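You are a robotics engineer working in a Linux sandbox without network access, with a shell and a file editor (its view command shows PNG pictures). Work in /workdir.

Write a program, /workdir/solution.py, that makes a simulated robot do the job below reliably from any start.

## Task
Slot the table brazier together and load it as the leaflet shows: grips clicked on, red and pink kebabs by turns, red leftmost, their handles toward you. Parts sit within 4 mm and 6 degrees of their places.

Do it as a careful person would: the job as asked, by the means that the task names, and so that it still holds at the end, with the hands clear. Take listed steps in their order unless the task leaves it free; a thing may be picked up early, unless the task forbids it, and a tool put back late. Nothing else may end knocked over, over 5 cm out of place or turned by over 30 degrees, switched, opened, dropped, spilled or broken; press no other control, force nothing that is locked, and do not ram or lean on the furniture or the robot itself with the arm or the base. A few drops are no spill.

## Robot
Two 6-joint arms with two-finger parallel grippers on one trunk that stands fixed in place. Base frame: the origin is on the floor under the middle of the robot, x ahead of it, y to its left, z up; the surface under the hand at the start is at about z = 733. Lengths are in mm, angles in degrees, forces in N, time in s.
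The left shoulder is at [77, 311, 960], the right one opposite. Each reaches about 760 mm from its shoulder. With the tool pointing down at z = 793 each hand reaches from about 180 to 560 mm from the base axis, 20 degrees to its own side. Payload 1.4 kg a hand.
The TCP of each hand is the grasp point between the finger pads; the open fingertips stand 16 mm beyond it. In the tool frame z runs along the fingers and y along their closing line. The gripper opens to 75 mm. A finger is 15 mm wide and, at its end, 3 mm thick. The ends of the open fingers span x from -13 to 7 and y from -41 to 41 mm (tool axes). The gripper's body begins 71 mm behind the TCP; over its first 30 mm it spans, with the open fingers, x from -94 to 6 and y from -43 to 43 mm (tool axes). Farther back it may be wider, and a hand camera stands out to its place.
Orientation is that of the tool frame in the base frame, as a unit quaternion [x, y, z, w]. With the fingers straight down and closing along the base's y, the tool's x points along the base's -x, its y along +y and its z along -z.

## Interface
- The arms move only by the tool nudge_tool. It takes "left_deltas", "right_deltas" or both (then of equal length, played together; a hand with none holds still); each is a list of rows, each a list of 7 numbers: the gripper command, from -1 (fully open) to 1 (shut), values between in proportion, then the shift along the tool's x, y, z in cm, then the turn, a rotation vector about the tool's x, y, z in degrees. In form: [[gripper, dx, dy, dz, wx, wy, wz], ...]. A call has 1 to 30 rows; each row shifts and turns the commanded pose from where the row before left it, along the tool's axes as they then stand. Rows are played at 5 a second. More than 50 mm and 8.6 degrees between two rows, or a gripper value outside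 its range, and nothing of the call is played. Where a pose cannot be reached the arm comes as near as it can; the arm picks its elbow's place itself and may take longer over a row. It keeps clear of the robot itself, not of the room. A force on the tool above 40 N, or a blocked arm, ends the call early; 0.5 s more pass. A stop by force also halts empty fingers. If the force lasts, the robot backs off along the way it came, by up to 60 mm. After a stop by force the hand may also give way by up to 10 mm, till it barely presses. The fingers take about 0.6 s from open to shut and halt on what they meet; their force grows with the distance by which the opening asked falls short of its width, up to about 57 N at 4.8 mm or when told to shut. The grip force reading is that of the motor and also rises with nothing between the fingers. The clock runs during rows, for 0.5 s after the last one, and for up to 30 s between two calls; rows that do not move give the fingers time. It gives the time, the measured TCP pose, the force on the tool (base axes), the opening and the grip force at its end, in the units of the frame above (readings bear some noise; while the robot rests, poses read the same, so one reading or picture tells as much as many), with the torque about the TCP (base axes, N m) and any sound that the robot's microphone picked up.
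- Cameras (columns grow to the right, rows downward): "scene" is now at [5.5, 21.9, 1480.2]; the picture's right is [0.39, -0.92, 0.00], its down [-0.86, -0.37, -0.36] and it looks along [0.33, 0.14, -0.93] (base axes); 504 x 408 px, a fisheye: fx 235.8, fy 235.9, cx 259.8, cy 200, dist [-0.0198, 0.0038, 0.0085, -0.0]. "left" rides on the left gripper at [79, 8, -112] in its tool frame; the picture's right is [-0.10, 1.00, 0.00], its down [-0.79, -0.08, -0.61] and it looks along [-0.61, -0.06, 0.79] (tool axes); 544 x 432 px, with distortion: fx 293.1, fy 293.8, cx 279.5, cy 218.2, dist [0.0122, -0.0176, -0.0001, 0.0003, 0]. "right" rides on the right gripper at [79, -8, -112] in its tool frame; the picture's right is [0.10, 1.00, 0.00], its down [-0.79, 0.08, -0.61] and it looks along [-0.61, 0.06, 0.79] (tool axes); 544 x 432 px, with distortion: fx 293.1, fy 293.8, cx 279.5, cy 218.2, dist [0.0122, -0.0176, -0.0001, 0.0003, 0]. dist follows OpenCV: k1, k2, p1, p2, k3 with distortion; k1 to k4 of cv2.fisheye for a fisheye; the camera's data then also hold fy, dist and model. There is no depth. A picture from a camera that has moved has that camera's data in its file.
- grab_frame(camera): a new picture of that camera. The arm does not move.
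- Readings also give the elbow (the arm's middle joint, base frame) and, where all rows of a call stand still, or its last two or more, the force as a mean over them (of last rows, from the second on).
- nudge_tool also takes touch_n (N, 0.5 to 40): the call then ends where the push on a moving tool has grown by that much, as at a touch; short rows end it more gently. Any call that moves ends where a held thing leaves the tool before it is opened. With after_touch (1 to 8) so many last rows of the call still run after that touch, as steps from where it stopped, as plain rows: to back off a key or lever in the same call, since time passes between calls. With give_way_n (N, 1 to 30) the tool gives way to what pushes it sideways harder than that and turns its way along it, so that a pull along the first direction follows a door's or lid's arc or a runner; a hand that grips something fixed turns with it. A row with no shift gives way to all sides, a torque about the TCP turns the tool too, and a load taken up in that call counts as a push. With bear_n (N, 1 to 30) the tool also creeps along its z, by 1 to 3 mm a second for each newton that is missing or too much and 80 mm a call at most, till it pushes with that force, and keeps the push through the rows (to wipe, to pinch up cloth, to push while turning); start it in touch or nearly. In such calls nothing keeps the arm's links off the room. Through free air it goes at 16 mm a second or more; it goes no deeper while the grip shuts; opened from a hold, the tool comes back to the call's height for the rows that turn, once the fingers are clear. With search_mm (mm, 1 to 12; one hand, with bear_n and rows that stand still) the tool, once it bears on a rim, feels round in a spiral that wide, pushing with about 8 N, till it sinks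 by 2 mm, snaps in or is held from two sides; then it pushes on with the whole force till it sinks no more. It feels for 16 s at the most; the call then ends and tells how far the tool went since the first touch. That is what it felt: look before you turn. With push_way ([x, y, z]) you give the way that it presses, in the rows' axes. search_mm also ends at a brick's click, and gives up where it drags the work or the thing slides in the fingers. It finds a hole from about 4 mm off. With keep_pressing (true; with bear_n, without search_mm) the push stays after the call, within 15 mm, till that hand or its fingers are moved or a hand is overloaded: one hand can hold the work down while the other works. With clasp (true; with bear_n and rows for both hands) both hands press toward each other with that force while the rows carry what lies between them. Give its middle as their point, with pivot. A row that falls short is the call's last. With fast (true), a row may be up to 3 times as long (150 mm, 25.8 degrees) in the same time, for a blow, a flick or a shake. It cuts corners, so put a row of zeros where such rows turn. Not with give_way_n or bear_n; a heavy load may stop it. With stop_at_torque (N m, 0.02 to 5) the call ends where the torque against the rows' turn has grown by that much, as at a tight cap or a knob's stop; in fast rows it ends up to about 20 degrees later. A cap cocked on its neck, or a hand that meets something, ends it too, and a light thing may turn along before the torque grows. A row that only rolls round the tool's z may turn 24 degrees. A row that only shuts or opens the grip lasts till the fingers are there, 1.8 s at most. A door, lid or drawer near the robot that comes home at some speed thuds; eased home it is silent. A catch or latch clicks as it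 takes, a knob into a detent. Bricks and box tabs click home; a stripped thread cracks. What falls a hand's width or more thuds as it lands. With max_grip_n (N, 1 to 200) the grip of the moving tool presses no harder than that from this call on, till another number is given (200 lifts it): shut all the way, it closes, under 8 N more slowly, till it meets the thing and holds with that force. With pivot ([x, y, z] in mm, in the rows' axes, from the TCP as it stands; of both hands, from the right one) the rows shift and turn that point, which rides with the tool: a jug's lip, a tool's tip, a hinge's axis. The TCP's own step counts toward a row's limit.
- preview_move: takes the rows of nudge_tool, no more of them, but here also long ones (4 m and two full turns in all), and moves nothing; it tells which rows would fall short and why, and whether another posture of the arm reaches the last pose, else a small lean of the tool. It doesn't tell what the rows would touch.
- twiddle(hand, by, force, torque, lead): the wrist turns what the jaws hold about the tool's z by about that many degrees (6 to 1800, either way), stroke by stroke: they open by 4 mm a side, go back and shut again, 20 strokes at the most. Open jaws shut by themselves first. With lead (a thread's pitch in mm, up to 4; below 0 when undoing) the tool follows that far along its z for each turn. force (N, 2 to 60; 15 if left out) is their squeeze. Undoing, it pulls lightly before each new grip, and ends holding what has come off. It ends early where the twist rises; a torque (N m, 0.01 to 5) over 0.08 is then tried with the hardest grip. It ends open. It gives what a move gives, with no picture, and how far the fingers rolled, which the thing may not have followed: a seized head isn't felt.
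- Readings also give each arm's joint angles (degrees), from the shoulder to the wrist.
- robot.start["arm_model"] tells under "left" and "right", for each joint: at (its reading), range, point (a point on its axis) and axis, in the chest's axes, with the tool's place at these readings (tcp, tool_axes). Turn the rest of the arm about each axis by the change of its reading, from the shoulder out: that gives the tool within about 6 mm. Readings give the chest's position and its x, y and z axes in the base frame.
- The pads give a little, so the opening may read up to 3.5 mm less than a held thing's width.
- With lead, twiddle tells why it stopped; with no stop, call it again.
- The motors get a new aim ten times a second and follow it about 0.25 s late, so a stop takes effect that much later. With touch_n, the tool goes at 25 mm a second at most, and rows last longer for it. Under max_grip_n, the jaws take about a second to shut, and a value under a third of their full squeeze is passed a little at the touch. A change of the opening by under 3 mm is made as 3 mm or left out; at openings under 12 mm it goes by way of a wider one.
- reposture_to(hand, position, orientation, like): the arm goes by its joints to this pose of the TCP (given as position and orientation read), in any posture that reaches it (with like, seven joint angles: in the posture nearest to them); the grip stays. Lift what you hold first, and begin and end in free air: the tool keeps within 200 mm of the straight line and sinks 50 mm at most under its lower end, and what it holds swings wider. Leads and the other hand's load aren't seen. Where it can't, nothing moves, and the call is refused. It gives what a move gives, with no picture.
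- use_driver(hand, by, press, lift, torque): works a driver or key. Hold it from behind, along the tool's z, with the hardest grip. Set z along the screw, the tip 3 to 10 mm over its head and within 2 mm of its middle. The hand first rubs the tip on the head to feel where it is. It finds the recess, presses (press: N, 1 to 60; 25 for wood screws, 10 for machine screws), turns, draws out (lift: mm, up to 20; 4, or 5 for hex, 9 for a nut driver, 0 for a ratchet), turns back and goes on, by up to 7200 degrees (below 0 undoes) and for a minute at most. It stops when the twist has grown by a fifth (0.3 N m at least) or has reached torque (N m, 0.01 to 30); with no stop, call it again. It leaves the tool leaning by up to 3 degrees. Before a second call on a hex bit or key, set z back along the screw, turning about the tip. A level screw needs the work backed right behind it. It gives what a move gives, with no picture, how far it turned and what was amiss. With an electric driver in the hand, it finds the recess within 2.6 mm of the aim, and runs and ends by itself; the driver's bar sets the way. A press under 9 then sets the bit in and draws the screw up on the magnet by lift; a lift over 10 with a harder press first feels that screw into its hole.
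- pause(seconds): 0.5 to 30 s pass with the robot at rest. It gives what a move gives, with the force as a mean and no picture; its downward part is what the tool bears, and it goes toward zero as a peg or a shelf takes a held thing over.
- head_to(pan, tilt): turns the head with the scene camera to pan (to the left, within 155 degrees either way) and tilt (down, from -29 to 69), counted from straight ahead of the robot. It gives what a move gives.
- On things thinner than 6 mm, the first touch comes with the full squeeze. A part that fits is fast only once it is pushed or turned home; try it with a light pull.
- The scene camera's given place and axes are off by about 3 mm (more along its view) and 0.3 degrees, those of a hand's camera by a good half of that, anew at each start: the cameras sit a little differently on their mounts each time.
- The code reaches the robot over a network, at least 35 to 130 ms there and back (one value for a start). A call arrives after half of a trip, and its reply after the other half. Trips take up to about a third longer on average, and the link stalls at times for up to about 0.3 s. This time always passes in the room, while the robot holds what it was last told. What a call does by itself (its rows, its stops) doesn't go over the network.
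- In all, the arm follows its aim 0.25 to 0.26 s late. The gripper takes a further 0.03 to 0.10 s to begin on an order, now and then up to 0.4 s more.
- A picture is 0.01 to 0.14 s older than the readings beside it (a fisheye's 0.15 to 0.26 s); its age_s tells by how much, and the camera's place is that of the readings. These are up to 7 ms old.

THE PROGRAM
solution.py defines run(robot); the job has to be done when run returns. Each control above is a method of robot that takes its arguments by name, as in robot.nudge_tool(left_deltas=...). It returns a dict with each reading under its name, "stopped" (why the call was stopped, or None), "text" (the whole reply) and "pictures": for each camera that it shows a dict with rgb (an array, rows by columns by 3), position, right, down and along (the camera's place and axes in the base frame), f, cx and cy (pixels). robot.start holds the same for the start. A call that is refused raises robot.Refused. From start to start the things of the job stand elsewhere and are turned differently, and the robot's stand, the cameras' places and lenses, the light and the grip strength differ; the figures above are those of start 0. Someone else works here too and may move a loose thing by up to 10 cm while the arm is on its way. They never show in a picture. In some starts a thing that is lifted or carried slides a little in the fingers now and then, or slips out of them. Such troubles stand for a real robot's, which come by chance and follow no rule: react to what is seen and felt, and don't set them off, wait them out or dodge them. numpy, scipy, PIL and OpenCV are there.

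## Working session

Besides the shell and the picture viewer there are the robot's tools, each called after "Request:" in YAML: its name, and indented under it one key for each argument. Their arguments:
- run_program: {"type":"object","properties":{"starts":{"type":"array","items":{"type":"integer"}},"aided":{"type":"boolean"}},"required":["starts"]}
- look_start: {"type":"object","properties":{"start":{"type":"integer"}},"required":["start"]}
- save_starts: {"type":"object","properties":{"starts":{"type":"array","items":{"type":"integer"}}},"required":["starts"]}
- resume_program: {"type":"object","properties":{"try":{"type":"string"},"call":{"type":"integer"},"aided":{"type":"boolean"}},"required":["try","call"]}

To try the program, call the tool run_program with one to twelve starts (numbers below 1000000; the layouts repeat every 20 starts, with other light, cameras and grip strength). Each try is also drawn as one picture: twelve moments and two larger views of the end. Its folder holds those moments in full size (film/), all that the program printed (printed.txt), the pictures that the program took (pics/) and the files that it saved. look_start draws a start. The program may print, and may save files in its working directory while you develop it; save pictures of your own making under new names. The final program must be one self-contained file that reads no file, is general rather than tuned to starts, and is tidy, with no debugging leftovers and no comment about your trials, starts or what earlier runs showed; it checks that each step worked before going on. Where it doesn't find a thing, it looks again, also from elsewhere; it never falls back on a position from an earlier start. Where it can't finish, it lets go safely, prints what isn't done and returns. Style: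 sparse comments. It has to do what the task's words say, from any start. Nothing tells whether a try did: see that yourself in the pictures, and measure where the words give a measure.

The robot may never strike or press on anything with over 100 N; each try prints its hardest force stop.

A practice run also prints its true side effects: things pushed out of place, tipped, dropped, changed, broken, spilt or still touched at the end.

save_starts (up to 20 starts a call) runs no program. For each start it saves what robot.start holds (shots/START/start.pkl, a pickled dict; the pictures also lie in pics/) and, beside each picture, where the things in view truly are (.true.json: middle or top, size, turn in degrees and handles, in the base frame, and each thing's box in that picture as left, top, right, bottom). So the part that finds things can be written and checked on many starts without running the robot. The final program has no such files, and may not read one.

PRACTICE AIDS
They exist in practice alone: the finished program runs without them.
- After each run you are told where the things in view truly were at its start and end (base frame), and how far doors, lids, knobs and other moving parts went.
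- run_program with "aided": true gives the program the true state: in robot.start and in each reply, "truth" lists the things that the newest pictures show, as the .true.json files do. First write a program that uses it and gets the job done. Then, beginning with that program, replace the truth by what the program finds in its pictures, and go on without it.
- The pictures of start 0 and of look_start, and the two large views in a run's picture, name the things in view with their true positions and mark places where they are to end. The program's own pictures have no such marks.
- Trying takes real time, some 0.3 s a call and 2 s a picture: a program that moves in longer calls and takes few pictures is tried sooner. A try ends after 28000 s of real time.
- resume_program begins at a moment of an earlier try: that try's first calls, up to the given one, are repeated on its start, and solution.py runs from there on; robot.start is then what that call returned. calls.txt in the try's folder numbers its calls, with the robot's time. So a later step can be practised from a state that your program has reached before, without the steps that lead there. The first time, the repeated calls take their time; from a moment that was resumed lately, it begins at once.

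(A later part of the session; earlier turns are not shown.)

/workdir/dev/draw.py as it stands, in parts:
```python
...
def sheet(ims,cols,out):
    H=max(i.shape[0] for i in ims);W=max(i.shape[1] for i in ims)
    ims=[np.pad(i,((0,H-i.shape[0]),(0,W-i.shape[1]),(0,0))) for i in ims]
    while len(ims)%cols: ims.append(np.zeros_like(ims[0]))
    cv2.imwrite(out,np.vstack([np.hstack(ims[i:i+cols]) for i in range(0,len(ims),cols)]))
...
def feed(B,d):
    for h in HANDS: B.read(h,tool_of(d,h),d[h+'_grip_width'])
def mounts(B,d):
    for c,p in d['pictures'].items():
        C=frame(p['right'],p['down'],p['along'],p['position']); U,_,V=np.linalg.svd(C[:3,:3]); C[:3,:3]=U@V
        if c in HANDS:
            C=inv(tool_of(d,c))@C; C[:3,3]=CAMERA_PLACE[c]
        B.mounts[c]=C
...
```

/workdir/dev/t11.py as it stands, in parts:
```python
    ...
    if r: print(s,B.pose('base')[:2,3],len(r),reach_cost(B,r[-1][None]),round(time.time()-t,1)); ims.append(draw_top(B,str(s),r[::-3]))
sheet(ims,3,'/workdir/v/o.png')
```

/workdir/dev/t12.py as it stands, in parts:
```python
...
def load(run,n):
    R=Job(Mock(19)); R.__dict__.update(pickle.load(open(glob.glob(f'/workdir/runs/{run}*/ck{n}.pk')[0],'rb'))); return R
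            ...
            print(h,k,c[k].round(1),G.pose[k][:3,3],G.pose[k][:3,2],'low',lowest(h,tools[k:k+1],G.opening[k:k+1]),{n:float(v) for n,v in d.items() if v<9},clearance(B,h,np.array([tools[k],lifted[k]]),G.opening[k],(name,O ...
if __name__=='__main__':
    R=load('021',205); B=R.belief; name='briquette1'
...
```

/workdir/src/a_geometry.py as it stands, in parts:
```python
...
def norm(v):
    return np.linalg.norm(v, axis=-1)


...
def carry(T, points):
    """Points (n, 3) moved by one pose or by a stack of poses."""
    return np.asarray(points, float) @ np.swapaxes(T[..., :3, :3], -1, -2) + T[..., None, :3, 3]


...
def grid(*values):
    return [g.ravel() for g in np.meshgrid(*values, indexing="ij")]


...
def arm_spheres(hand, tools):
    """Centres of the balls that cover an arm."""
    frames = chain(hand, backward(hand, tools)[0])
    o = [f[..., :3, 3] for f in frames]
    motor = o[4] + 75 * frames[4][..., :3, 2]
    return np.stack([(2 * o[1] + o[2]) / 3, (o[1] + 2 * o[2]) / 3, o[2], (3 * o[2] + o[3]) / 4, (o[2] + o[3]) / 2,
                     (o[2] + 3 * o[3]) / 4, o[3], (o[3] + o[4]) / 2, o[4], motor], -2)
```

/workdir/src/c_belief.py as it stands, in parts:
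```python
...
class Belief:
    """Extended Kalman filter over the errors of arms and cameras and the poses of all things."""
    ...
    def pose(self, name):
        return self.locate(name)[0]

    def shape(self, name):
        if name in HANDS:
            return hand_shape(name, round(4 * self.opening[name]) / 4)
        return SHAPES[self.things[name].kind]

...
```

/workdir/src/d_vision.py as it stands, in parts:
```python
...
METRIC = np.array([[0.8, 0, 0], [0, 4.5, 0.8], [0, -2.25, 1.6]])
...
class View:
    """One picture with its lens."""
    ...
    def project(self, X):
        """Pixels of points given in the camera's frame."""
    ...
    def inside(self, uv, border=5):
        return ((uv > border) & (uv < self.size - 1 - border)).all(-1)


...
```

Request:
run_program:
  starts: [7,10,11,12,13,15,16,17,18]
  aided: true

```text
start 7: the program ran to its end; ended at 6 s after 4 calls; force stops 0; side effects: none; picture: runs/024_start7/film.png
truly, at the start (base frame, mm): brazier base middle [487.0, 194.0, 747.0], turned -178.0 degrees; brazier end plate middle [500.0, 480.0, 801.0], turned -90.0 degrees; notched side plate middle [390.0, 480.0, 776.0], turned -90.0 degrees; brazier end plate middle [555.0, 480.0, 801.0], turned -90.0 degrees; notched side plate middle [445.0, 480.0, 776.0], turned -90.0 degrees; coal grate middle [267.0, 498.0, 749.0], turned -84.0 degrees; charcoal briquette middle [242.0, 286.0, 749.0], turned 60.0 degrees; charcoal briquette middle [286.0, 174.0, 749.0], turned -96.0 degrees; lamb cube kebab middle [429.0, -104.0, 751.0], turned -73.0 degrees; minced kebab middle [456.0, -194.0, 751.0], turned -73.0 degrees; lamb cube kebab middle [443.0, -149.0, 751.0], turned -73.0 degrees; minced kebab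 middle [496.0, -329.0, 751.0], turned -73.0 degrees; lamb cube kebab middle [483.0, -284.0, 751.0], turned -73.0 degrees; minced kebab middle [469.0, -239.0, 751.0], turned -73.0 degrees; wooden carrying grip middle [275.0, 77.0, 739.0], turned 93.0 degrees; wooden carrying grip middle [235.0, -214.0, 739.0], turned 100.0 degrees
truly, at the end (base frame, mm): brazier base middle [487.0, 194.0, 747.0], turned -178.0 degrees; brazier end plate middle [500.0, 480.0, 801.0], turned -90.0 degrees; notched side plate middle [390.0, 480.0, 776.0], turned -90.0 degrees; brazier end plate middle [555.0, 480.0, 801.0], turned -90.0 degrees; notched side plate middle [445.0, 480.0, 776.0], turned -90.0 degrees; coal grate middle [267.0, 498.0, 749.0], turned -84.0 degrees; charcoal briquette middle [242.0, 286.0, 749.0], turned 60.0 degrees; charcoal briquette middle [286.0, 174.0, 749.0], turned -96.0 degrees; lamb cube kebab middle [429.0, -104.0, 751.0], turned -73.0 degrees; minced kebab middle [456.0, -194.0, 751.0], turned -73.0 degrees; lamb cube kebab middle [443.0, -149.0, 751.0], turned -73.0 degrees; minced kebab middle [496.0, -329.0, 751.0], turned -73.0 degrees; lamb cube kebab middle [483.0, -284.0, 751.0], turned -73.0 degrees; minced kebab middle [469.0, -239.0, 751.0], turned -73.0 degrees; wooden carrying grip middle [275.0, 77.0, 739.0], turned 93.0 degrees; wooden carrying grip middle [235.0, -214.0, 739.0], turned 100.0 degrees

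start 10: the program ran to its end; ended at 7 s after 4 calls; force stops 0; side effects: none; picture: runs/024_start10/film.png
truly, at the start (base frame, mm): brazier base middle [439.0, 113.0, 747.0], turned -93.0 degrees; brazier end plate middle [500.0, 430.0, 801.0], turned -90.0 degrees; notched side plate middle [390.0, 430.0, 776.0], turned -90.0 degrees; brazier end plate middle [652.0, 435.0, 795.0], turned 22.0 degrees; notched side plate middle [445.0, 430.0, 776.0], turned -90.0 degrees; coal grate middle [259.0, 447.0, 749.0], turned -89.0 degrees; charcoal briquette middle [264.0, 214.0, 749.0], turned -97.0 degrees; charcoal briquette middle [273.0, 75.0, 749.0], turned 124.0 degrees; lamb cube kebab middle [468.0, -134.0, 751.0], turned -96.0 degrees; minced kebab middle [459.0, -227.0, 751.0], turned -96.0 degrees; lamb cube kebab middle [463.0, -180.0, 751.0], turned -96.0 degrees; minced kebab middle [444.0, -367.0, 751.0], turned -96.0 degrees; lamb cube kebab middle [449.0, -321.0, 751.0], turned -96.0 degrees; minced kebab middle [454.0, -274.0, 751.0], turned -96.0 degrees; wooden carrying grip middle [269.0, -36.0, 739.0], turned -177.0 degrees; wooden carrying grip middle [249.0, -221.0, 739.0], turned 25.0 degrees
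truly, at the end (base frame, mm): brazier base middle [439.0, 113.0, 747.0], turned -93.0 degrees; brazier end plate middle [500.0, 430.0, 801.0], turned -90.0 degrees; notched side plate middle [390.0, 430.0, 776.0], turned -90.0 degrees; brazier end plate middle [652.0, 435.0, 795.0], turned 22.0 degrees; notched side plate middle [445.0, 430.0, 776.0], turned -90.0 degrees; coal grate middle [259.0, 447.0, 749.0], turned -89.0 degrees; charcoal briquette middle [264.0, 214.0, 749.0], turned -97.0 degrees; charcoal briquette middle [273.0, 75.0, 749.0], turned 124.0 degrees; lamb cube kebab middle [468.0, -134.0, 751.0], turned -96.0 degrees; minced kebab middle [459.0, -227.0, 751.0], turned -96.0 degrees; lamb cube kebab middle [463.0, -180.0, 751.0], turned -96.0 degrees; minced kebab middle [444.0, -367.0, 751.0], turned -96.0 degrees; lamb cube kebab middle [449.0, -321.0, 751.0], turned -96.0 degrees; minced kebab middle [454.0, -274.0, 751.0], turned -96.0 degrees; wooden carrying grip middle [269.0, -36.0, 739.0], turned -177.0 degrees; wooden carrying grip middle [249.0, -221.0, 739.0], turned 25.0 degrees

start 11: the program ran to its end; ended at 7 s after 4 calls; force stops 0; side effects: none; picture: runs/024_start11/film.png
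truly, at the start (base frame, mm): brazier base middle [528.0, 110.0, 747.0], turned -85.0 degrees; brazier end plate middle [550.0, 430.0, 801.0], turned -90.0 degrees; notched side plate middle [440.0, 430.0, 776.0], turned -90.0 degrees; brazier end plate middle [721.0, 449.0, 744.0], turned -101.0 degrees; notched side plate middle [495.0, 430.0, 776.0], turned -90.0 degrees; coal grate middle [322.0, 449.0, 749.0], turned -92.0 degrees; charcoal briquette middle [309.0, 240.0, 749.0], turned 96.0 degrees; charcoal briquette middle [371.0, 222.0, 749.0], turned -87.0 degrees; lamb cube kebab middle [520.0, -137.0, 751.0], turned -87.0 degrees; minced kebab middle [525.0, -231.0, 751.0], turned -87.0 degrees; lamb cube kebab middle [523.0, -184.0, 751.0], turned -87.0 degrees; minced kebab middle [534.0, -371.0, 751.0], turned -87.0 degrees; lamb cube kebab middle [531.0, -324.0, 751.0], turned -87.0 degrees; minced kebab middle [528.0, -278.0, 751.0], turned -87.0 degrees; wooden carrying grip middle [340.0, -25.0, 739.0], turned -153.0 degrees; wooden carrying grip middle [323.0, -174.0, 746.0], turned -101.0 degrees
truly, at the end (base frame, mm): brazier base middle [528.0, 110.0, 747.0], turned -85.0 degrees; brazier end plate middle [550.0, 430.0, 801.0], turned -90.0 degrees; notched side plate middle [440.0, 430.0, 776.0], turned -90.0 degrees; brazier end plate middle [721.0, 449.0, 744.0], turned -101.0 degrees; notched side plate middle [495.0, 430.0, 776.0], turned -90.0 degrees; coal grate middle [322.0, 449.0, 749.0], turned -92.0 degrees; charcoal briquette middle [309.0, 240.0, 749.0], turned 96.0 degrees; charcoal briquette middle [371.0, 222.0, 749.0], turned -87.0 degrees; lamb cube kebab middle [520.0, -137.0, 751.0], turned -87.0 degrees; minced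 kebab middle [525.0, -231.0, 751.0], turned -87.0 degrees; lamb cube kebab middle [523.0, -184.0, 751.0], turned -87.0 degrees; minced kebab middle [534.0, -371.0, 751.0], turned -87.0 degrees; lamb cube kebab middle [531.0, -324.0, 751.0], turned -87.0 degrees; minced kebab middle [528.0, -278.0, 751.0], turned -87.0 degrees; wooden carrying grip middle [340.0, -25.0, 739.0], turned -153.0 degrees; wooden carrying grip middle [323.0, -174.0, 746.0], turned -101.0 degrees

start 12: the program ran to its end; ended at 7 s after 4 calls; force stops 0; side effects: none; picture: runs/024_start12/film.png
truly, at the start (base frame, mm): brazier base middle [473.0, -1.0, 747.0], turned 86.0 degrees; brazier end plate middle [500.0, 330.0, 801.0], turned -90.0 degrees; notched side plate middle [390.0, 330.0, 776.0], turned -90.0 degrees; brazier end plate middle [668.0, 298.0, 744.0], turned 88.0 degrees; notched side plate middle [445.0, 330.0, 776.0], turned -90.0 degrees; coal grate middle [284.0, 351.0, 749.0], turned -91.0 degrees; charcoal briquette middle [241.0, 88.0, 749.0], turned 134.0 degrees; charcoal briquette middle [268.0, -118.0, 749.0], turned -50.0 degrees; lamb cube kebab middle [441.0, -228.0, 751.0], turned -87.0 degrees; minced kebab middle [446.0, -322.0, 751.0], turned -87.0 degrees; lamb cube kebab middle [444.0, -275.0, 751.0], turned -87.0 degrees; minced kebab middle [455.0, -462.0, 751.0], turned -87.0 degrees; lamb cube kebab middle [452.0, -415.0, 751.0], turned -87.0 degrees; minced kebab middle [449.0, -368.0, 751.0], turned -87.0 degrees; wooden carrying grip middle [230.0, -224.0, 739.0], turned -77.0 degrees; wooden carrying grip middle [239.0, -435.0, 739.0], turned 37.0 degrees
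truly, at the end (base frame, mm): brazier base middle [473.0, -1.0, 747.0], turned 86.0 degrees; brazier end plate middle [500.0, 330.0, 801.0], turned -90.0 degrees; notched side plate middle [390.0, 330.0, 776.0], turned -90.0 degrees; brazier end plate middle [668.0, 298.0, 744.0], turned 88.0 degrees; notched side plate middle [445.0, 330.0, 776.0], turned -90.0 degrees; coal grate middle [284.0, 351.0, 749.0], turned -91.0 degrees; charcoal briquette middle [241.0, 88.0, 749.0], turned 134.0 degrees; charcoal briquette middle [268.0, -118.0, 749.0], turned -50.0 degrees; lamb cube kebab middle [441.0, -228.0, 751.0], turned -87.0 degrees; minced kebab middle [446.0, -322.0, 751.0], turned -87.0 degrees; lamb cube kebab middle [444.0, -275.0, 751.0], turned -87.0 degrees; minced kebab middle [455.0, -462.0, 751.0], turned -87.0 degrees; lamb cube kebab middle [452.0, -415.0, 751.0], turned -87.0 degrees; minced kebab middle [449.0, -368.0, 751.0], turned -87.0 degrees; wooden carrying grip middle [230.0, -224.0, 739.0], turned -77.0 degrees; wooden carrying grip middle [239.0, -435.0, 739.0], turned 37.0 degrees

start 13: the program ran to its end; ended at 6 s after 4 calls; force stops 0; side effects: none; picture: runs/024_start13/film.png
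truly, at the start (base frame, mm): brazier base middle [493.0, 84.0, 747.0], turned -91.0 degrees; brazier end plate middle [484.0, 408.0, 801.0], turned 87.0 degrees; notched side plate middle [390.0, 430.0, 776.0], turned -90.0 degrees; brazier end plate middle [690.0, 450.0, 744.0], turned -127.0 degrees; notched side plate middle [445.0, 430.0, 776.0], turned -90.0 degrees; coal grate middle [263.0, 472.0, 749.0], turned -86.0 degrees; charcoal briquette middle [304.0, 217.0, 749.0], turned -64.0 degrees; charcoal briquette middle [312.0, -7.0, 749.0], turned 77.0 degrees; lamb cube kebab middle [471.0, -147.0, 751.0], turned -84.0 degrees; minced kebab middle [481.0, -240.0, 751.0], turned -84.0 degrees; lamb cube kebab middle [476.0, -194.0, 751.0], turned -84.0 degrees; minced kebab middle [494.0, -381.0, 751.0], turned -84.0 degrees; lamb cube kebab middle [490.0, -334.0, 751.0], turned -84.0 degrees; minced kebab middle [485.0, -287.0, 751.0], turned -84.0 degrees; wooden carrying grip middle [231.0, -12.0, 739.0], turned 81.0 degrees; wooden carrying grip middle [278.0, -148.0, 746.0], turned -64.0 degrees
truly, at the end (base frame, mm): brazier base middle [493.0, 84.0, 747.0], turned -91.0 degrees; brazier end plate middle [484.0, 408.0, 801.0], turned 87.0 degrees; notched side plate middle [390.0, 430.0, 776.0], turned -90.0 degrees; brazier end plate middle [690.0, 450.0, 744.0], turned -127.0 degrees; notched side plate middle [445.0, 430.0, 776.0], turned -90.0 degrees; coal grate middle [263.0, 472.0, 749.0], turned -86.0 degrees; charcoal briquette middle [304.0, 217.0, 749.0], turned -64.0 degrees; charcoal briquette middle [312.0, -7.0, 749.0], turned 77.0 degrees; lamb cube kebab middle [471.0, -147.0, 751.0], turned -84.0 degrees; minced kebab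 middle [481.0, -240.0, 751.0], turned -84.0 degrees; lamb cube kebab middle [476.0, -194.0, 751.0], turned -84.0 degrees; minced kebab middle [494.0, -381.0, 751.0], turned -84.0 degrees; lamb cube kebab middle [490.0, -334.0, 751.0], turned -84.0 degrees; minced kebab middle [485.0, -287.0, 751.0], turned -84.0 degrees; wooden carrying grip middle [231.0, -12.0, 739.0], turned 81.0 degrees; wooden carrying grip middle [278.0, -148.0, 746.0], turned -64.0 degrees

start 15: the program ran to its end; ended at 7 s after 4 calls; force stops 0; side effects: none; picture: runs/024_start15/film.png
truly, at the start (base frame, mm): brazier base middle [516.0, 77.0, 747.0], turned -172.0 degrees; brazier end plate middle [550.0, 380.0, 801.0], turned -90.0 degrees; notched side plate middle [440.0, 380.0, 776.0], turned -90.0 degrees; brazier end plate middle [681.0, 407.0, 744.0], turned -63.0 degrees; notched side plate middle [495.0, 380.0, 776.0], turned -90.0 degrees; coal grate middle [327.0, 332.0, 749.0], turned 90.0 degrees; charcoal briquette middle [292.0, 134.0, 749.0], turned 95.0 degrees; charcoal briquette middle [303.0, -223.0, 749.0], turned 88.0 degrees; lamb cube kebab middle [487.0, -159.0, 751.0], turned -74.0 degrees; minced kebab middle [513.0, -250.0, 751.0], turned -74.0 degrees; lamb cube kebab middle [500.0, -205.0, 751.0], turned -74.0 degrees; minced kebab middle [551.0, -386.0, 751.0], turned -74.0 degrees; lamb cube kebab middle [539.0, -340.0, 751.0], turned -74.0 degrees; minced kebab middle [526.0, -295.0, 751.0], turned -74.0 degrees; wooden carrying grip middle [285.0, -68.0, 739.0], turned -127.0 degrees; wooden carrying grip middle [264.0, -321.0, 746.0], turned -91.0 degrees
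truly, at the end (base frame, mm): brazier base middle [516.0, 77.0, 747.0], turned -172.0 degrees; brazier end plate middle [550.0, 380.0, 801.0], turned -90.0 degrees; notched side plate middle [440.0, 380.0, 776.0], turned -90.0 degrees; brazier end plate middle [681.0, 407.0, 744.0], turned -63.0 degrees; notched side plate middle [495.0, 380.0, 776.0], turned -90.0 degrees; coal grate middle [327.0, 332.0, 749.0], turned 90.0 degrees; charcoal briquette middle [292.0, 134.0, 749.0], turned 95.0 degrees; charcoal briquette middle [303.0, -223.0, 749.0], turned 88.0 degrees; lamb cube kebab middle [487.0, -159.0, 751.0], turned -74.0 degrees; minced kebab middle [513.0, -250.0, 751.0], turned -74.0 degrees; lamb cube kebab middle [500.0, -205.0, 751.0], turned -74.0 degrees; minced kebab middle [551.0, -386.0, 751.0], turned -74.0 degrees; lamb cube kebab middle [539.0, -340.0, 751.0], turned -74.0 degrees; minced kebab middle [526.0, -295.0, 751.0], turned -74.0 degrees; wooden carrying grip middle [285.0, -68.0, 739.0], turned -127.0 degrees; wooden carrying grip middle [264.0, -321.0, 746.0], turned -91.0 degrees

start 16: the program ran to its end; ended at 7 s after 4 calls; force stops 0; side effects: none; picture: runs/024_start16/film.png
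truly, at the start (base frame, mm): brazier base middle [531.0, 50.0, 747.0], turned -94.0 degrees; brazier end plate middle [663.0, 389.0, 749.0], turned 91.0 degrees; notched side plate middle [440.0, 380.0, 776.0], turned -90.0 degrees; brazier end plate middle [620.0, 495.0, 759.0], turned -89.0 degrees; notched side plate middle [495.0, 380.0, 776.0], turned -90.0 degrees; coal grate middle [322.0, 345.0, 749.0], turned -86.0 degrees; charcoal briquette middle [305.0, 74.0, 749.0], turned 28.0 degrees; charcoal briquette middle [359.0, -66.0, 749.0], turned -111.0 degrees; lamb cube kebab middle [493.0, -205.0, 751.0], turned -78.0 degrees; minced kebab middle [512.0, -297.0, 751.0], turned -78.0 degrees; lamb cube kebab middle [503.0, -251.0, 751.0], turned -78.0 degrees; minced kebab middle [540.0, -435.0, 751.0], turned -78.0 degrees; lamb cube kebab middle [531.0, -389.0, 751.0], turned -78.0 degrees; minced kebab middle [521.0, -343.0, 751.0], turned -78.0 degrees; wooden carrying grip middle [280.0, -121.0, 746.0], turned -99.0 degrees; wooden carrying grip middle [291.0, -287.0, 746.0], turned -64.0 degrees
truly, at the end (base frame, mm): brazier base middle [531.0, 50.0, 747.0], turned -94.0 degrees; brazier end plate middle [663.0, 389.0, 749.0], turned 91.0 degrees; notched side plate middle [440.0, 380.0, 776.0], turned -90.0 degrees; brazier end plate middle [620.0, 495.0, 759.0], turned -89.0 degrees; notched side plate middle [495.0, 380.0, 776.0], turned -90.0 degrees; coal grate middle [322.0, 345.0, 749.0], turned -86.0 degrees; charcoal briquette middle [305.0, 74.0, 749.0], turned 28.0 degrees; charcoal briquette middle [359.0, -66.0, 749.0], turned -111.0 degrees; lamb cube kebab middle [493.0, -205.0, 751.0], turned -78.0 degrees; minced kebab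 middle [512.0, -297.0, 751.0], turned -78.0 degrees; lamb cube kebab middle [503.0, -251.0, 751.0], turned -78.0 degrees; minced kebab middle [540.0, -435.0, 751.0], turned -78.0 degrees; lamb cube kebab middle [531.0, -389.0, 751.0], turned -78.0 degrees; minced kebab middle [521.0, -343.0, 751.0], turned -78.0 degrees; wooden carrying grip middle [280.0, -121.0, 746.0], turned -99.0 degrees; wooden carrying grip middle [291.0, -287.0, 746.0], turned -64.0 degrees

start 17: the program ran to its end; ended at 7 s after 4 calls; force stops 0; side effects: none; picture: runs/024_start17/film.png
truly, at the start (base frame, mm): brazier base middle [491.0, 90.0, 747.0], turned -86.0 degrees; brazier end plate middle [586.0, 415.0, 768.0], turned 89.0 degrees; notched side plate middle [390.0, 430.0, 776.0], turned -90.0 degrees; brazier end plate middle [666.0, 442.0, 744.0], turned -91.0 degrees; notched side plate middle [445.0, 430.0, 776.0], turned -90.0 degrees; coal grate middle [283.0, 458.0, 749.0], turned 71.0 degrees; charcoal briquette middle [303.0, 169.0, 749.0], turned 125.0 degrees; charcoal briquette middle [253.0, 55.0, 749.0], turned 5.0 degrees; lamb cube kebab middle [447.0, -130.0, 751.0], turned -90.0 degrees; minced kebab middle [447.0, -224.0, 751.0], turned -90.0 degrees; lamb cube kebab middle [447.0, -177.0, 751.0], turned -90.0 degrees; minced kebab middle [448.0, -365.0, 751.0], turned -90.0 degrees; lamb cube kebab middle [448.0, -318.0, 751.0], turned -90.0 degrees; minced kebab middle [448.0, -271.0, 751.0], turned -90.0 degrees; wooden carrying grip middle [240.0, -21.0, 739.0], turned 140.0 degrees; wooden carrying grip middle [241.0, -164.0, 739.0], turned 149.0 degrees
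truly, at the end (base frame, mm): brazier base middle [491.0, 90.0, 747.0], turned -86.0 degrees; brazier end plate middle [586.0, 415.0, 768.0], turned 89.0 degrees; notched side plate middle [390.0, 430.0, 776.0], turned -90.0 degrees; brazier end plate middle [666.0, 442.0, 744.0], turned -91.0 degrees; notched side plate middle [445.0, 430.0, 776.0], turned -90.0 degrees; coal grate middle [283.0, 458.0, 749.0], turned 71.0 degrees; charcoal briquette middle [303.0, 169.0, 749.0], turned 125.0 degrees; charcoal briquette middle [253.0, 55.0, 749.0], turned 5.0 degrees; lamb cube kebab middle [447.0, -130.0, 751.0], turned -90.0 degrees; minced kebab middle [447.0, -224.0, 751.0], turned -90.0 degrees; lamb cube kebab middle [447.0, -177.0, 751.0], turned -90.0 degrees; minced kebab middle [448.0, -365.0, 751.0], turned -90.0 degrees; lamb cube kebab middle [448.0, -318.0, 751.0], turned -90.0 degrees; minced kebab middle [448.0, -271.0, 751.0], turned -90.0 degrees; wooden carrying grip middle [240.0, -21.0, 739.0], turned 140.0 degrees; wooden carrying grip middle [241.0, -164.0, 739.0], turned 149.0 degrees

start 18: the program ran to its end; ended at 7 s after 4 calls; force stops 0; side effects: none; picture: runs/024_start18/film.png
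truly, at the start (base frame, mm): brazier base middle [562.0, 18.0, 747.0], turned -91.0 degrees; brazier end plate middle [600.0, 330.0, 801.0], turned -90.0 degrees; notched side plate middle [490.0, 330.0, 776.0], turned -90.0 degrees; brazier end plate middle [717.0, 358.0, 753.0], turned -88.0 degrees; notched side plate middle [545.0, 330.0, 776.0], turned -90.0 degrees; coal grate middle [369.0, 251.0, 749.0], turned -95.0 degrees; charcoal briquette middle [370.0, 94.0, 749.0], turned 175.0 degrees; charcoal briquette middle [379.0, -13.0, 749.0], turned -48.0 degrees; lamb cube kebab middle [528.0, -222.0, 751.0], turned -95.0 degrees; minced kebab middle [520.0, -316.0, 751.0], turned -95.0 degrees; lamb cube kebab middle [524.0, -269.0, 751.0], turned -95.0 degrees; minced kebab middle [508.0, -456.0, 751.0], turned -95.0 degrees; lamb cube kebab middle [512.0, -410.0, 751.0], turned -95.0 degrees; minced kebab middle [516.0, -363.0, 751.0], turned -95.0 degrees; wooden carrying grip middle [319.0, -190.0, 739.0], turned 95.0 degrees; wooden carrying grip middle [328.0, -313.0, 746.0], turned -76.0 degrees
truly, at the end (base frame, mm): brazier base middle [562.0, 18.0, 747.0], turned -91.0 degrees; brazier end plate middle [600.0, 330.0, 801.0], turned -90.0 degrees; notched side plate middle [490.0, 330.0, 776.0], turned -90.0 degrees; brazier end plate middle [717.0, 358.0, 753.0], turned -88.0 degrees; notched side plate middle [545.0, 330.0, 776.0], turned -90.0 degrees; coal grate middle [369.0, 251.0, 749.0], turned -95.0 degrees; charcoal briquette middle [370.0, 94.0, 749.0], turned 175.0 degrees; charcoal briquette middle [379.0, -13.0, 749.0], turned -48.0 degrees; lamb cube kebab middle [528.0, -222.0, 751.0], turned -95.0 degrees; minced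 kebab middle [520.0, -316.0, 751.0], turned -95.0 degrees; lamb cube kebab middle [524.0, -269.0, 751.0], turned -95.0 degrees; minced kebab middle [508.0, -456.0, 751.0], turned -95.0 degrees; lamb cube kebab middle [512.0, -410.0, 751.0], turned -95.0 degrees; minced kebab middle [516.0, -363.0, 751.0], turned -95.0 degrees; wooden carrying grip middle [319.0, -190.0, 739.0], turned 95.0 degrees; wooden carrying grip middle [328.0, -313.0, 746.0], turned -76.0 degrees
```

```bash
cd /workdir; cat > dev/scenes.py <<'EOF'
from mock import *
import glob
def scene(s):
    f=sorted(glob.glob(f'/workdir/runs/0[012]*_start{s}/scene.pkl'))[-1]
    p,reply,tr,tr0=pickle.load(open(f,'rb'))
    B=Belief(); feed(B,reply); mounts(B,dict(reply,pictures=dict(scene=p)))
    return B,View('scene',p),p
if __name__=='__main__':
    ims=[]
    for s in [int(a) for a in sys.argv[1:]]:
        B,v,p=scene(s); im=cv2.resize(v.rgb[60:260,70:450,::-1],None,fx=1.7,fy=1.7,interpolation=cv2.INTER_CUBIC)
        im=(255*(np.clip(im,0,255)/255)**.8).astype('u1'); cv2.putText(im,str(s),(5,20),0,.7,(0,255,255),2); ims.append(im)
    sheet(ims,3,'/workdir/v/o.png')
EOF
cd dev; python3 scenes.py 0 2 4 6 7 10 13 16 17 18 1 9
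```

```text
(no output)
```

View /workdir/v/o.png

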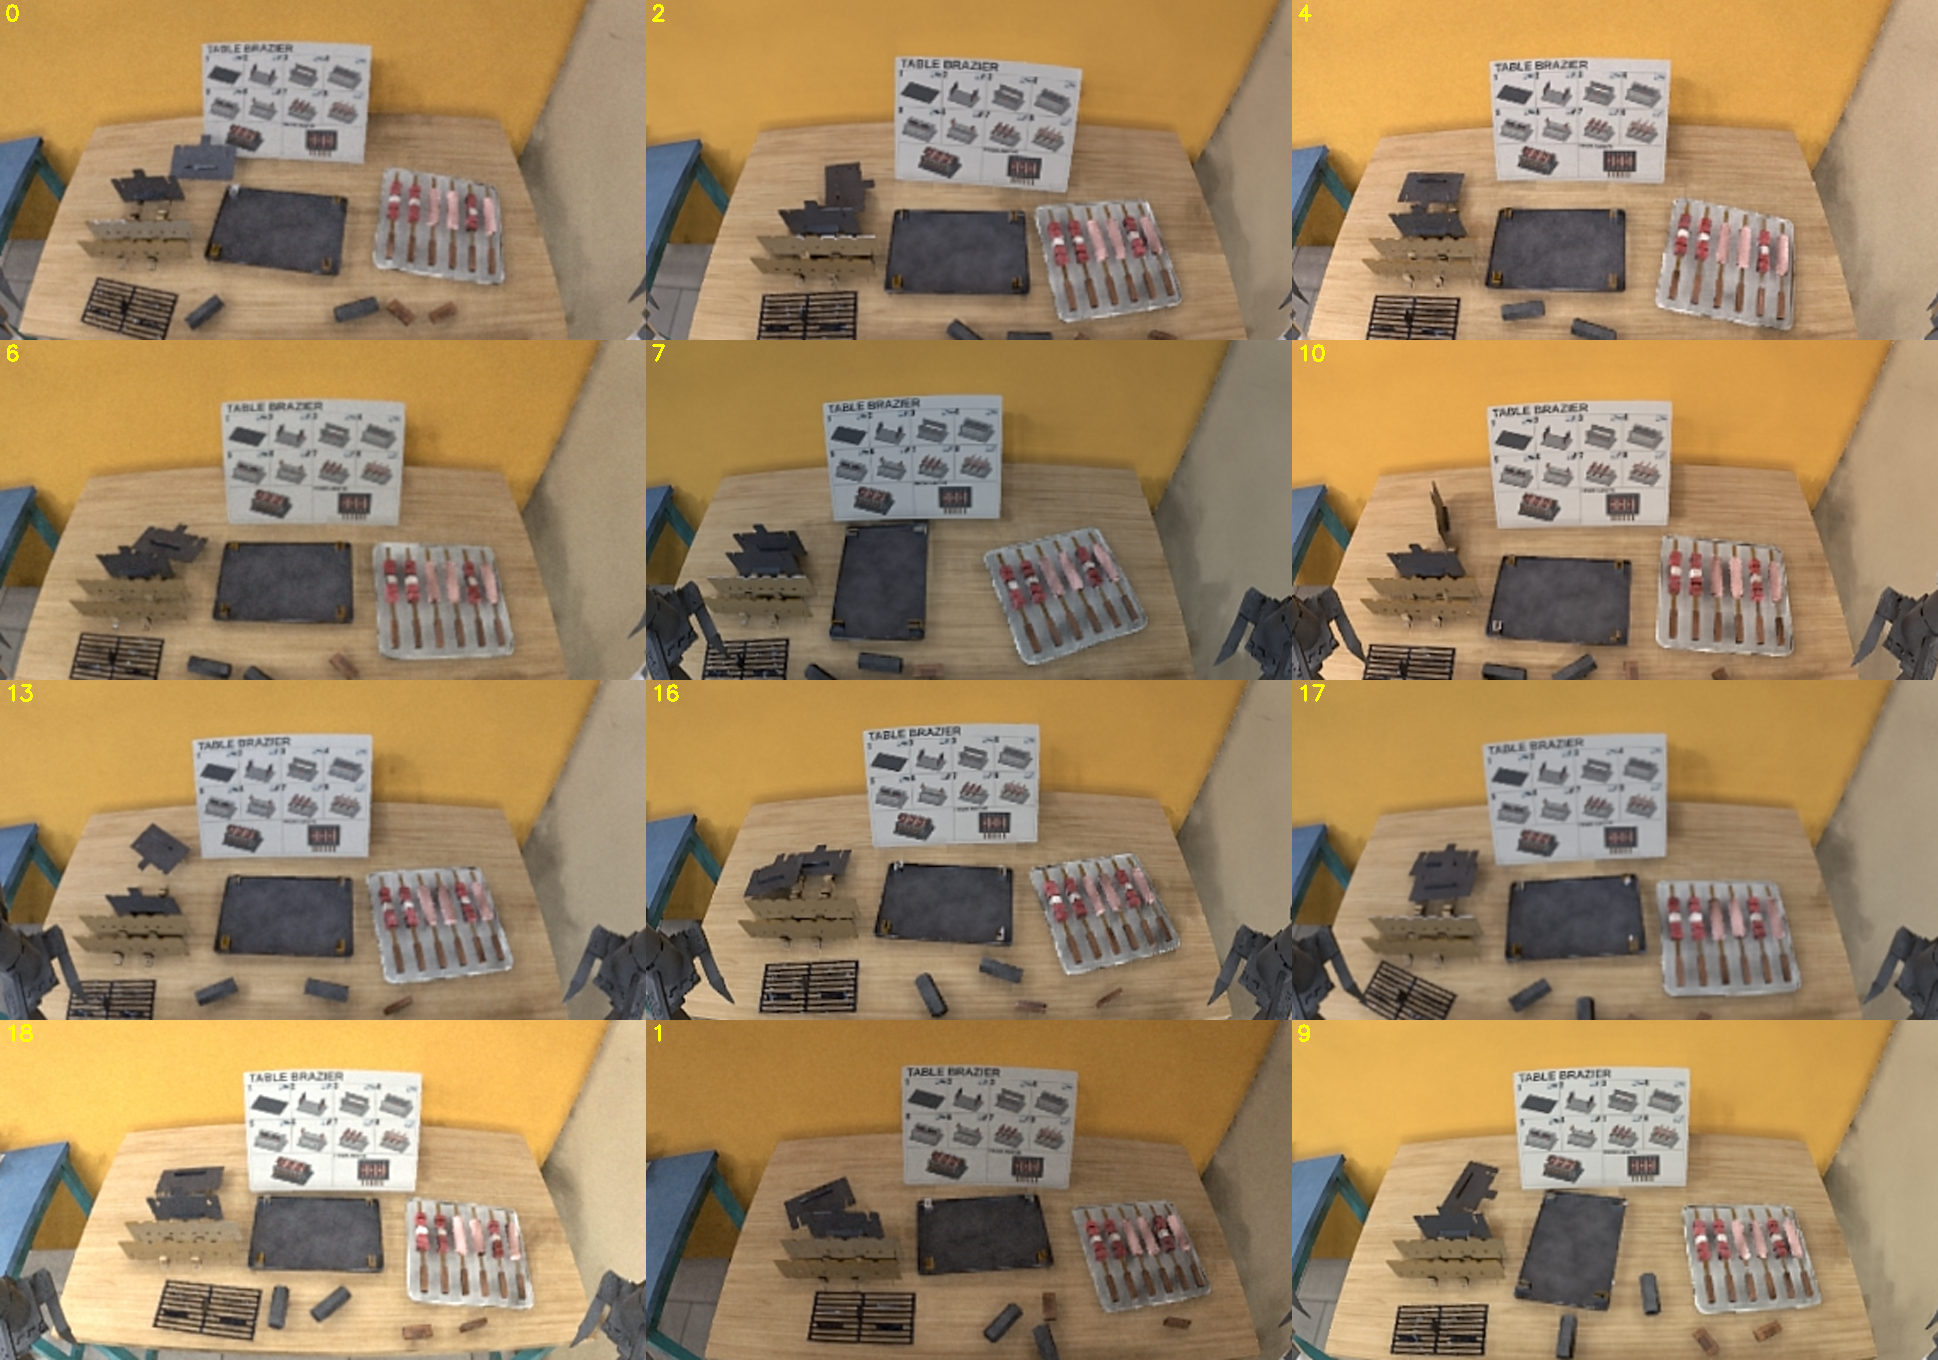

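```bash
cd /workdir; grep grip truths.txt | awk '{print $(NF-2)}' | sort | uniq -c; grep "end plate" truths.txt | awk '$(NF-2)!=0 && $(NF-2)!=99'
cat > src/e_search.py <<'EOF'
from d_vision import *  # DEV


# ---------------------------------------------------------------- search

BRASS, BARS = ANY, ANY + 1
PALETTE = np.vstack([COLOURS[:ANY] @ METRIC, (-0.3, -0.1, 0.08)])
TABLE_POINTS = np.column_stack(grid(np.arange(220, 780, 12.0), np.arange(-520, 600, 12.0), TABLE))


def square(size):
    return np.ones((size, size), np.uint8)


class Snapshot:
    """A picture sorted by colour, with the place that it was taken from."""

    def __init__(self, belief, view):
        self.view, self.pose = view, belief.pose(view.key)
        self.hidden = self.mask(belief, HANDS, 4)
        for hand in HANDS:
            for ball, radius in zip(arm_spheres(hand, belief.pose(hand)), ARM_RADII * (hand != view.camera)):
                self.paint(self.hidden, ball + np.vstack([np.eye(3), -np.eye(3)]) * radius * 1.3)
        uv = self.pixels(TABLE_POINTS)
        uv = uv[view.inside(uv)].astype(int)
        ground = view.features[uv[:, 1], uv[:, 0]][(self.hidden | self.mask(belief, belief.things))[uv[:, 1], uv[:, 0]] == 0]
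        wood = np.median(ground[ground[:, 2] >= np.median(ground[:, 2])], 0)
        for _ in range(4):
            wood = np.average(ground, 0, np.exp(-norm((ground - wood) / (0.4, 0.2, 0.2)) ** 2) + 1e-9)
        features = view.features - wood
        light = features[..., 0].copy()
        features[..., 0] = np.clip(light, -0.7, 0.2)
        miss = norm((features[..., None, :] - PALETTE) / (0.2, 0.3, 0.2)) ** 2
        odds = np.exp((miss.min(-1, keepdims=True) - miss) / 2)
        like = list(np.moveaxis(odds / odds.sum(-1, keepdims=True), -1, 0).astype(np.float32))
        reach = 2 * int(view.focal[0] * 14 / (self.pose[2, 3] - TABLE)) + 1
        like[WHITE] = cv2.morphologyEx(like[WHITE], cv2.MORPH_CLOSE, square(reach + 4))
        stripes = cv2.blur(np.abs(light - cv2.blur(light, (reach // 2 | 1,) * 2)), (reach, reach))
        like.append(np.clip(stripes / 0.1 - 0.5, 0, 1) * (cv2.blur(light, (reach, reach)) < -0.3))
        self.like = np.array(like, np.float32)

    def pixels(self, points):
        return self.view.project(carry(inv(self.pose), points))

    def paint(self, mask, points):
        local = carry(inv(self.pose), points)
        uv = self.view.project(local[local[:, 2] > 15])
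        if len(uv) > 2:
            cv2.fillConvexPoly(mask, cv2.convexHull(np.clip(uv, -2000, 2000).round().astype(np.int32)), 1)

    def mask(self, belief, names, grow=1):
        mask = np.zeros(self.view.size[::-1], np.uint8)
        for name in names:
            T, s = belief.pose(name), belief.shape(name)
            for _, skin in s.hulls[:s.body if name == self.view.camera else None]:
                self.paint(mask, carry(T, skin))
        return cv2.dilate(mask, square(2 * grow + 1))
EOF
cat > dev/t13.py <<'EOF'
from scenes import *
from e_search import *
ims=[]
pal=np.array([[0,0,0],[255,80,0],[0,120,255],[0,0,255],[255,150,255],[255,255,255],[0,160,120]])
for s in [int(a) for a in sys.argv[1:]]:
    B,v,p=scene(s); S=Snapshot(B,v)
    im=np.einsum('chw,ck->hwk',S.like[:7],pal); im[...,1]+=255*S.like[7]; im[S.hidden>0]=60
    im=cv2.resize(np.clip(im,0,255).astype('u1')[70:290,70:450],None,fx=1.3,fy=1.3); cv2.putText(im,str(s),(5,20),0,.7,(0,255,255),2); ims.append(im)
sheet(ims,4,'/workdir/v/o.png')
EOF
cd dev; python3 t13.py 0 2 4 6 7 10 13 16 17 18 1 9
```

```text
     10 0
     30 90
   brazier end plate [729.0, 313.0, 762.0] [180.0, 32.0, 125.0] 85.0 64 [720.0, 804.0] 
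   brazier end plate [642.0, 371.0, 745.0] [180.0, 32.0, 125.0] -62.0 98 [721.0, 769.0] 
   brazier end plate [630.0, 481.0, 746.0] [180.0, 32.0, 125.0] -94.0 95 [725.0, 768.0] 
   brazier end plate [671.0, 305.0, 745.0] [180.0, 32.0, 125.0] -112.0 98 [721.0, 769.0] 
   brazier end plate [601.0, 370.0, 750.0] [180.0, 32.0, 125.0] 76.0 104 [718.0, 782.0] 
   brazier end plate [668.0, 365.0, 745.0] [180.0, 32.0, 125.0] -57.0 98 [721.0, 769.0] 
   brazier end plate [620.0, 495.0, 759.0] [180.0, 32.0, 125.0] -89.0 93 [717.0, 800.0] 
   brazier end plate [663.0, 389.0, 749.0] [180.0, 32.0, 125.0] 91.0 102 [720.0, 777.0] 
   brazier end plate [586.0, 415.0, 768.0] [180.0, 32.0, 125.0] 89.0 89 [740.0, 796.0] 
   brazier end plate [717.0, 358.0, 753.0] [180.0, 32.0, 125.0] -88.0 83 [730.0, 776.0] 
```

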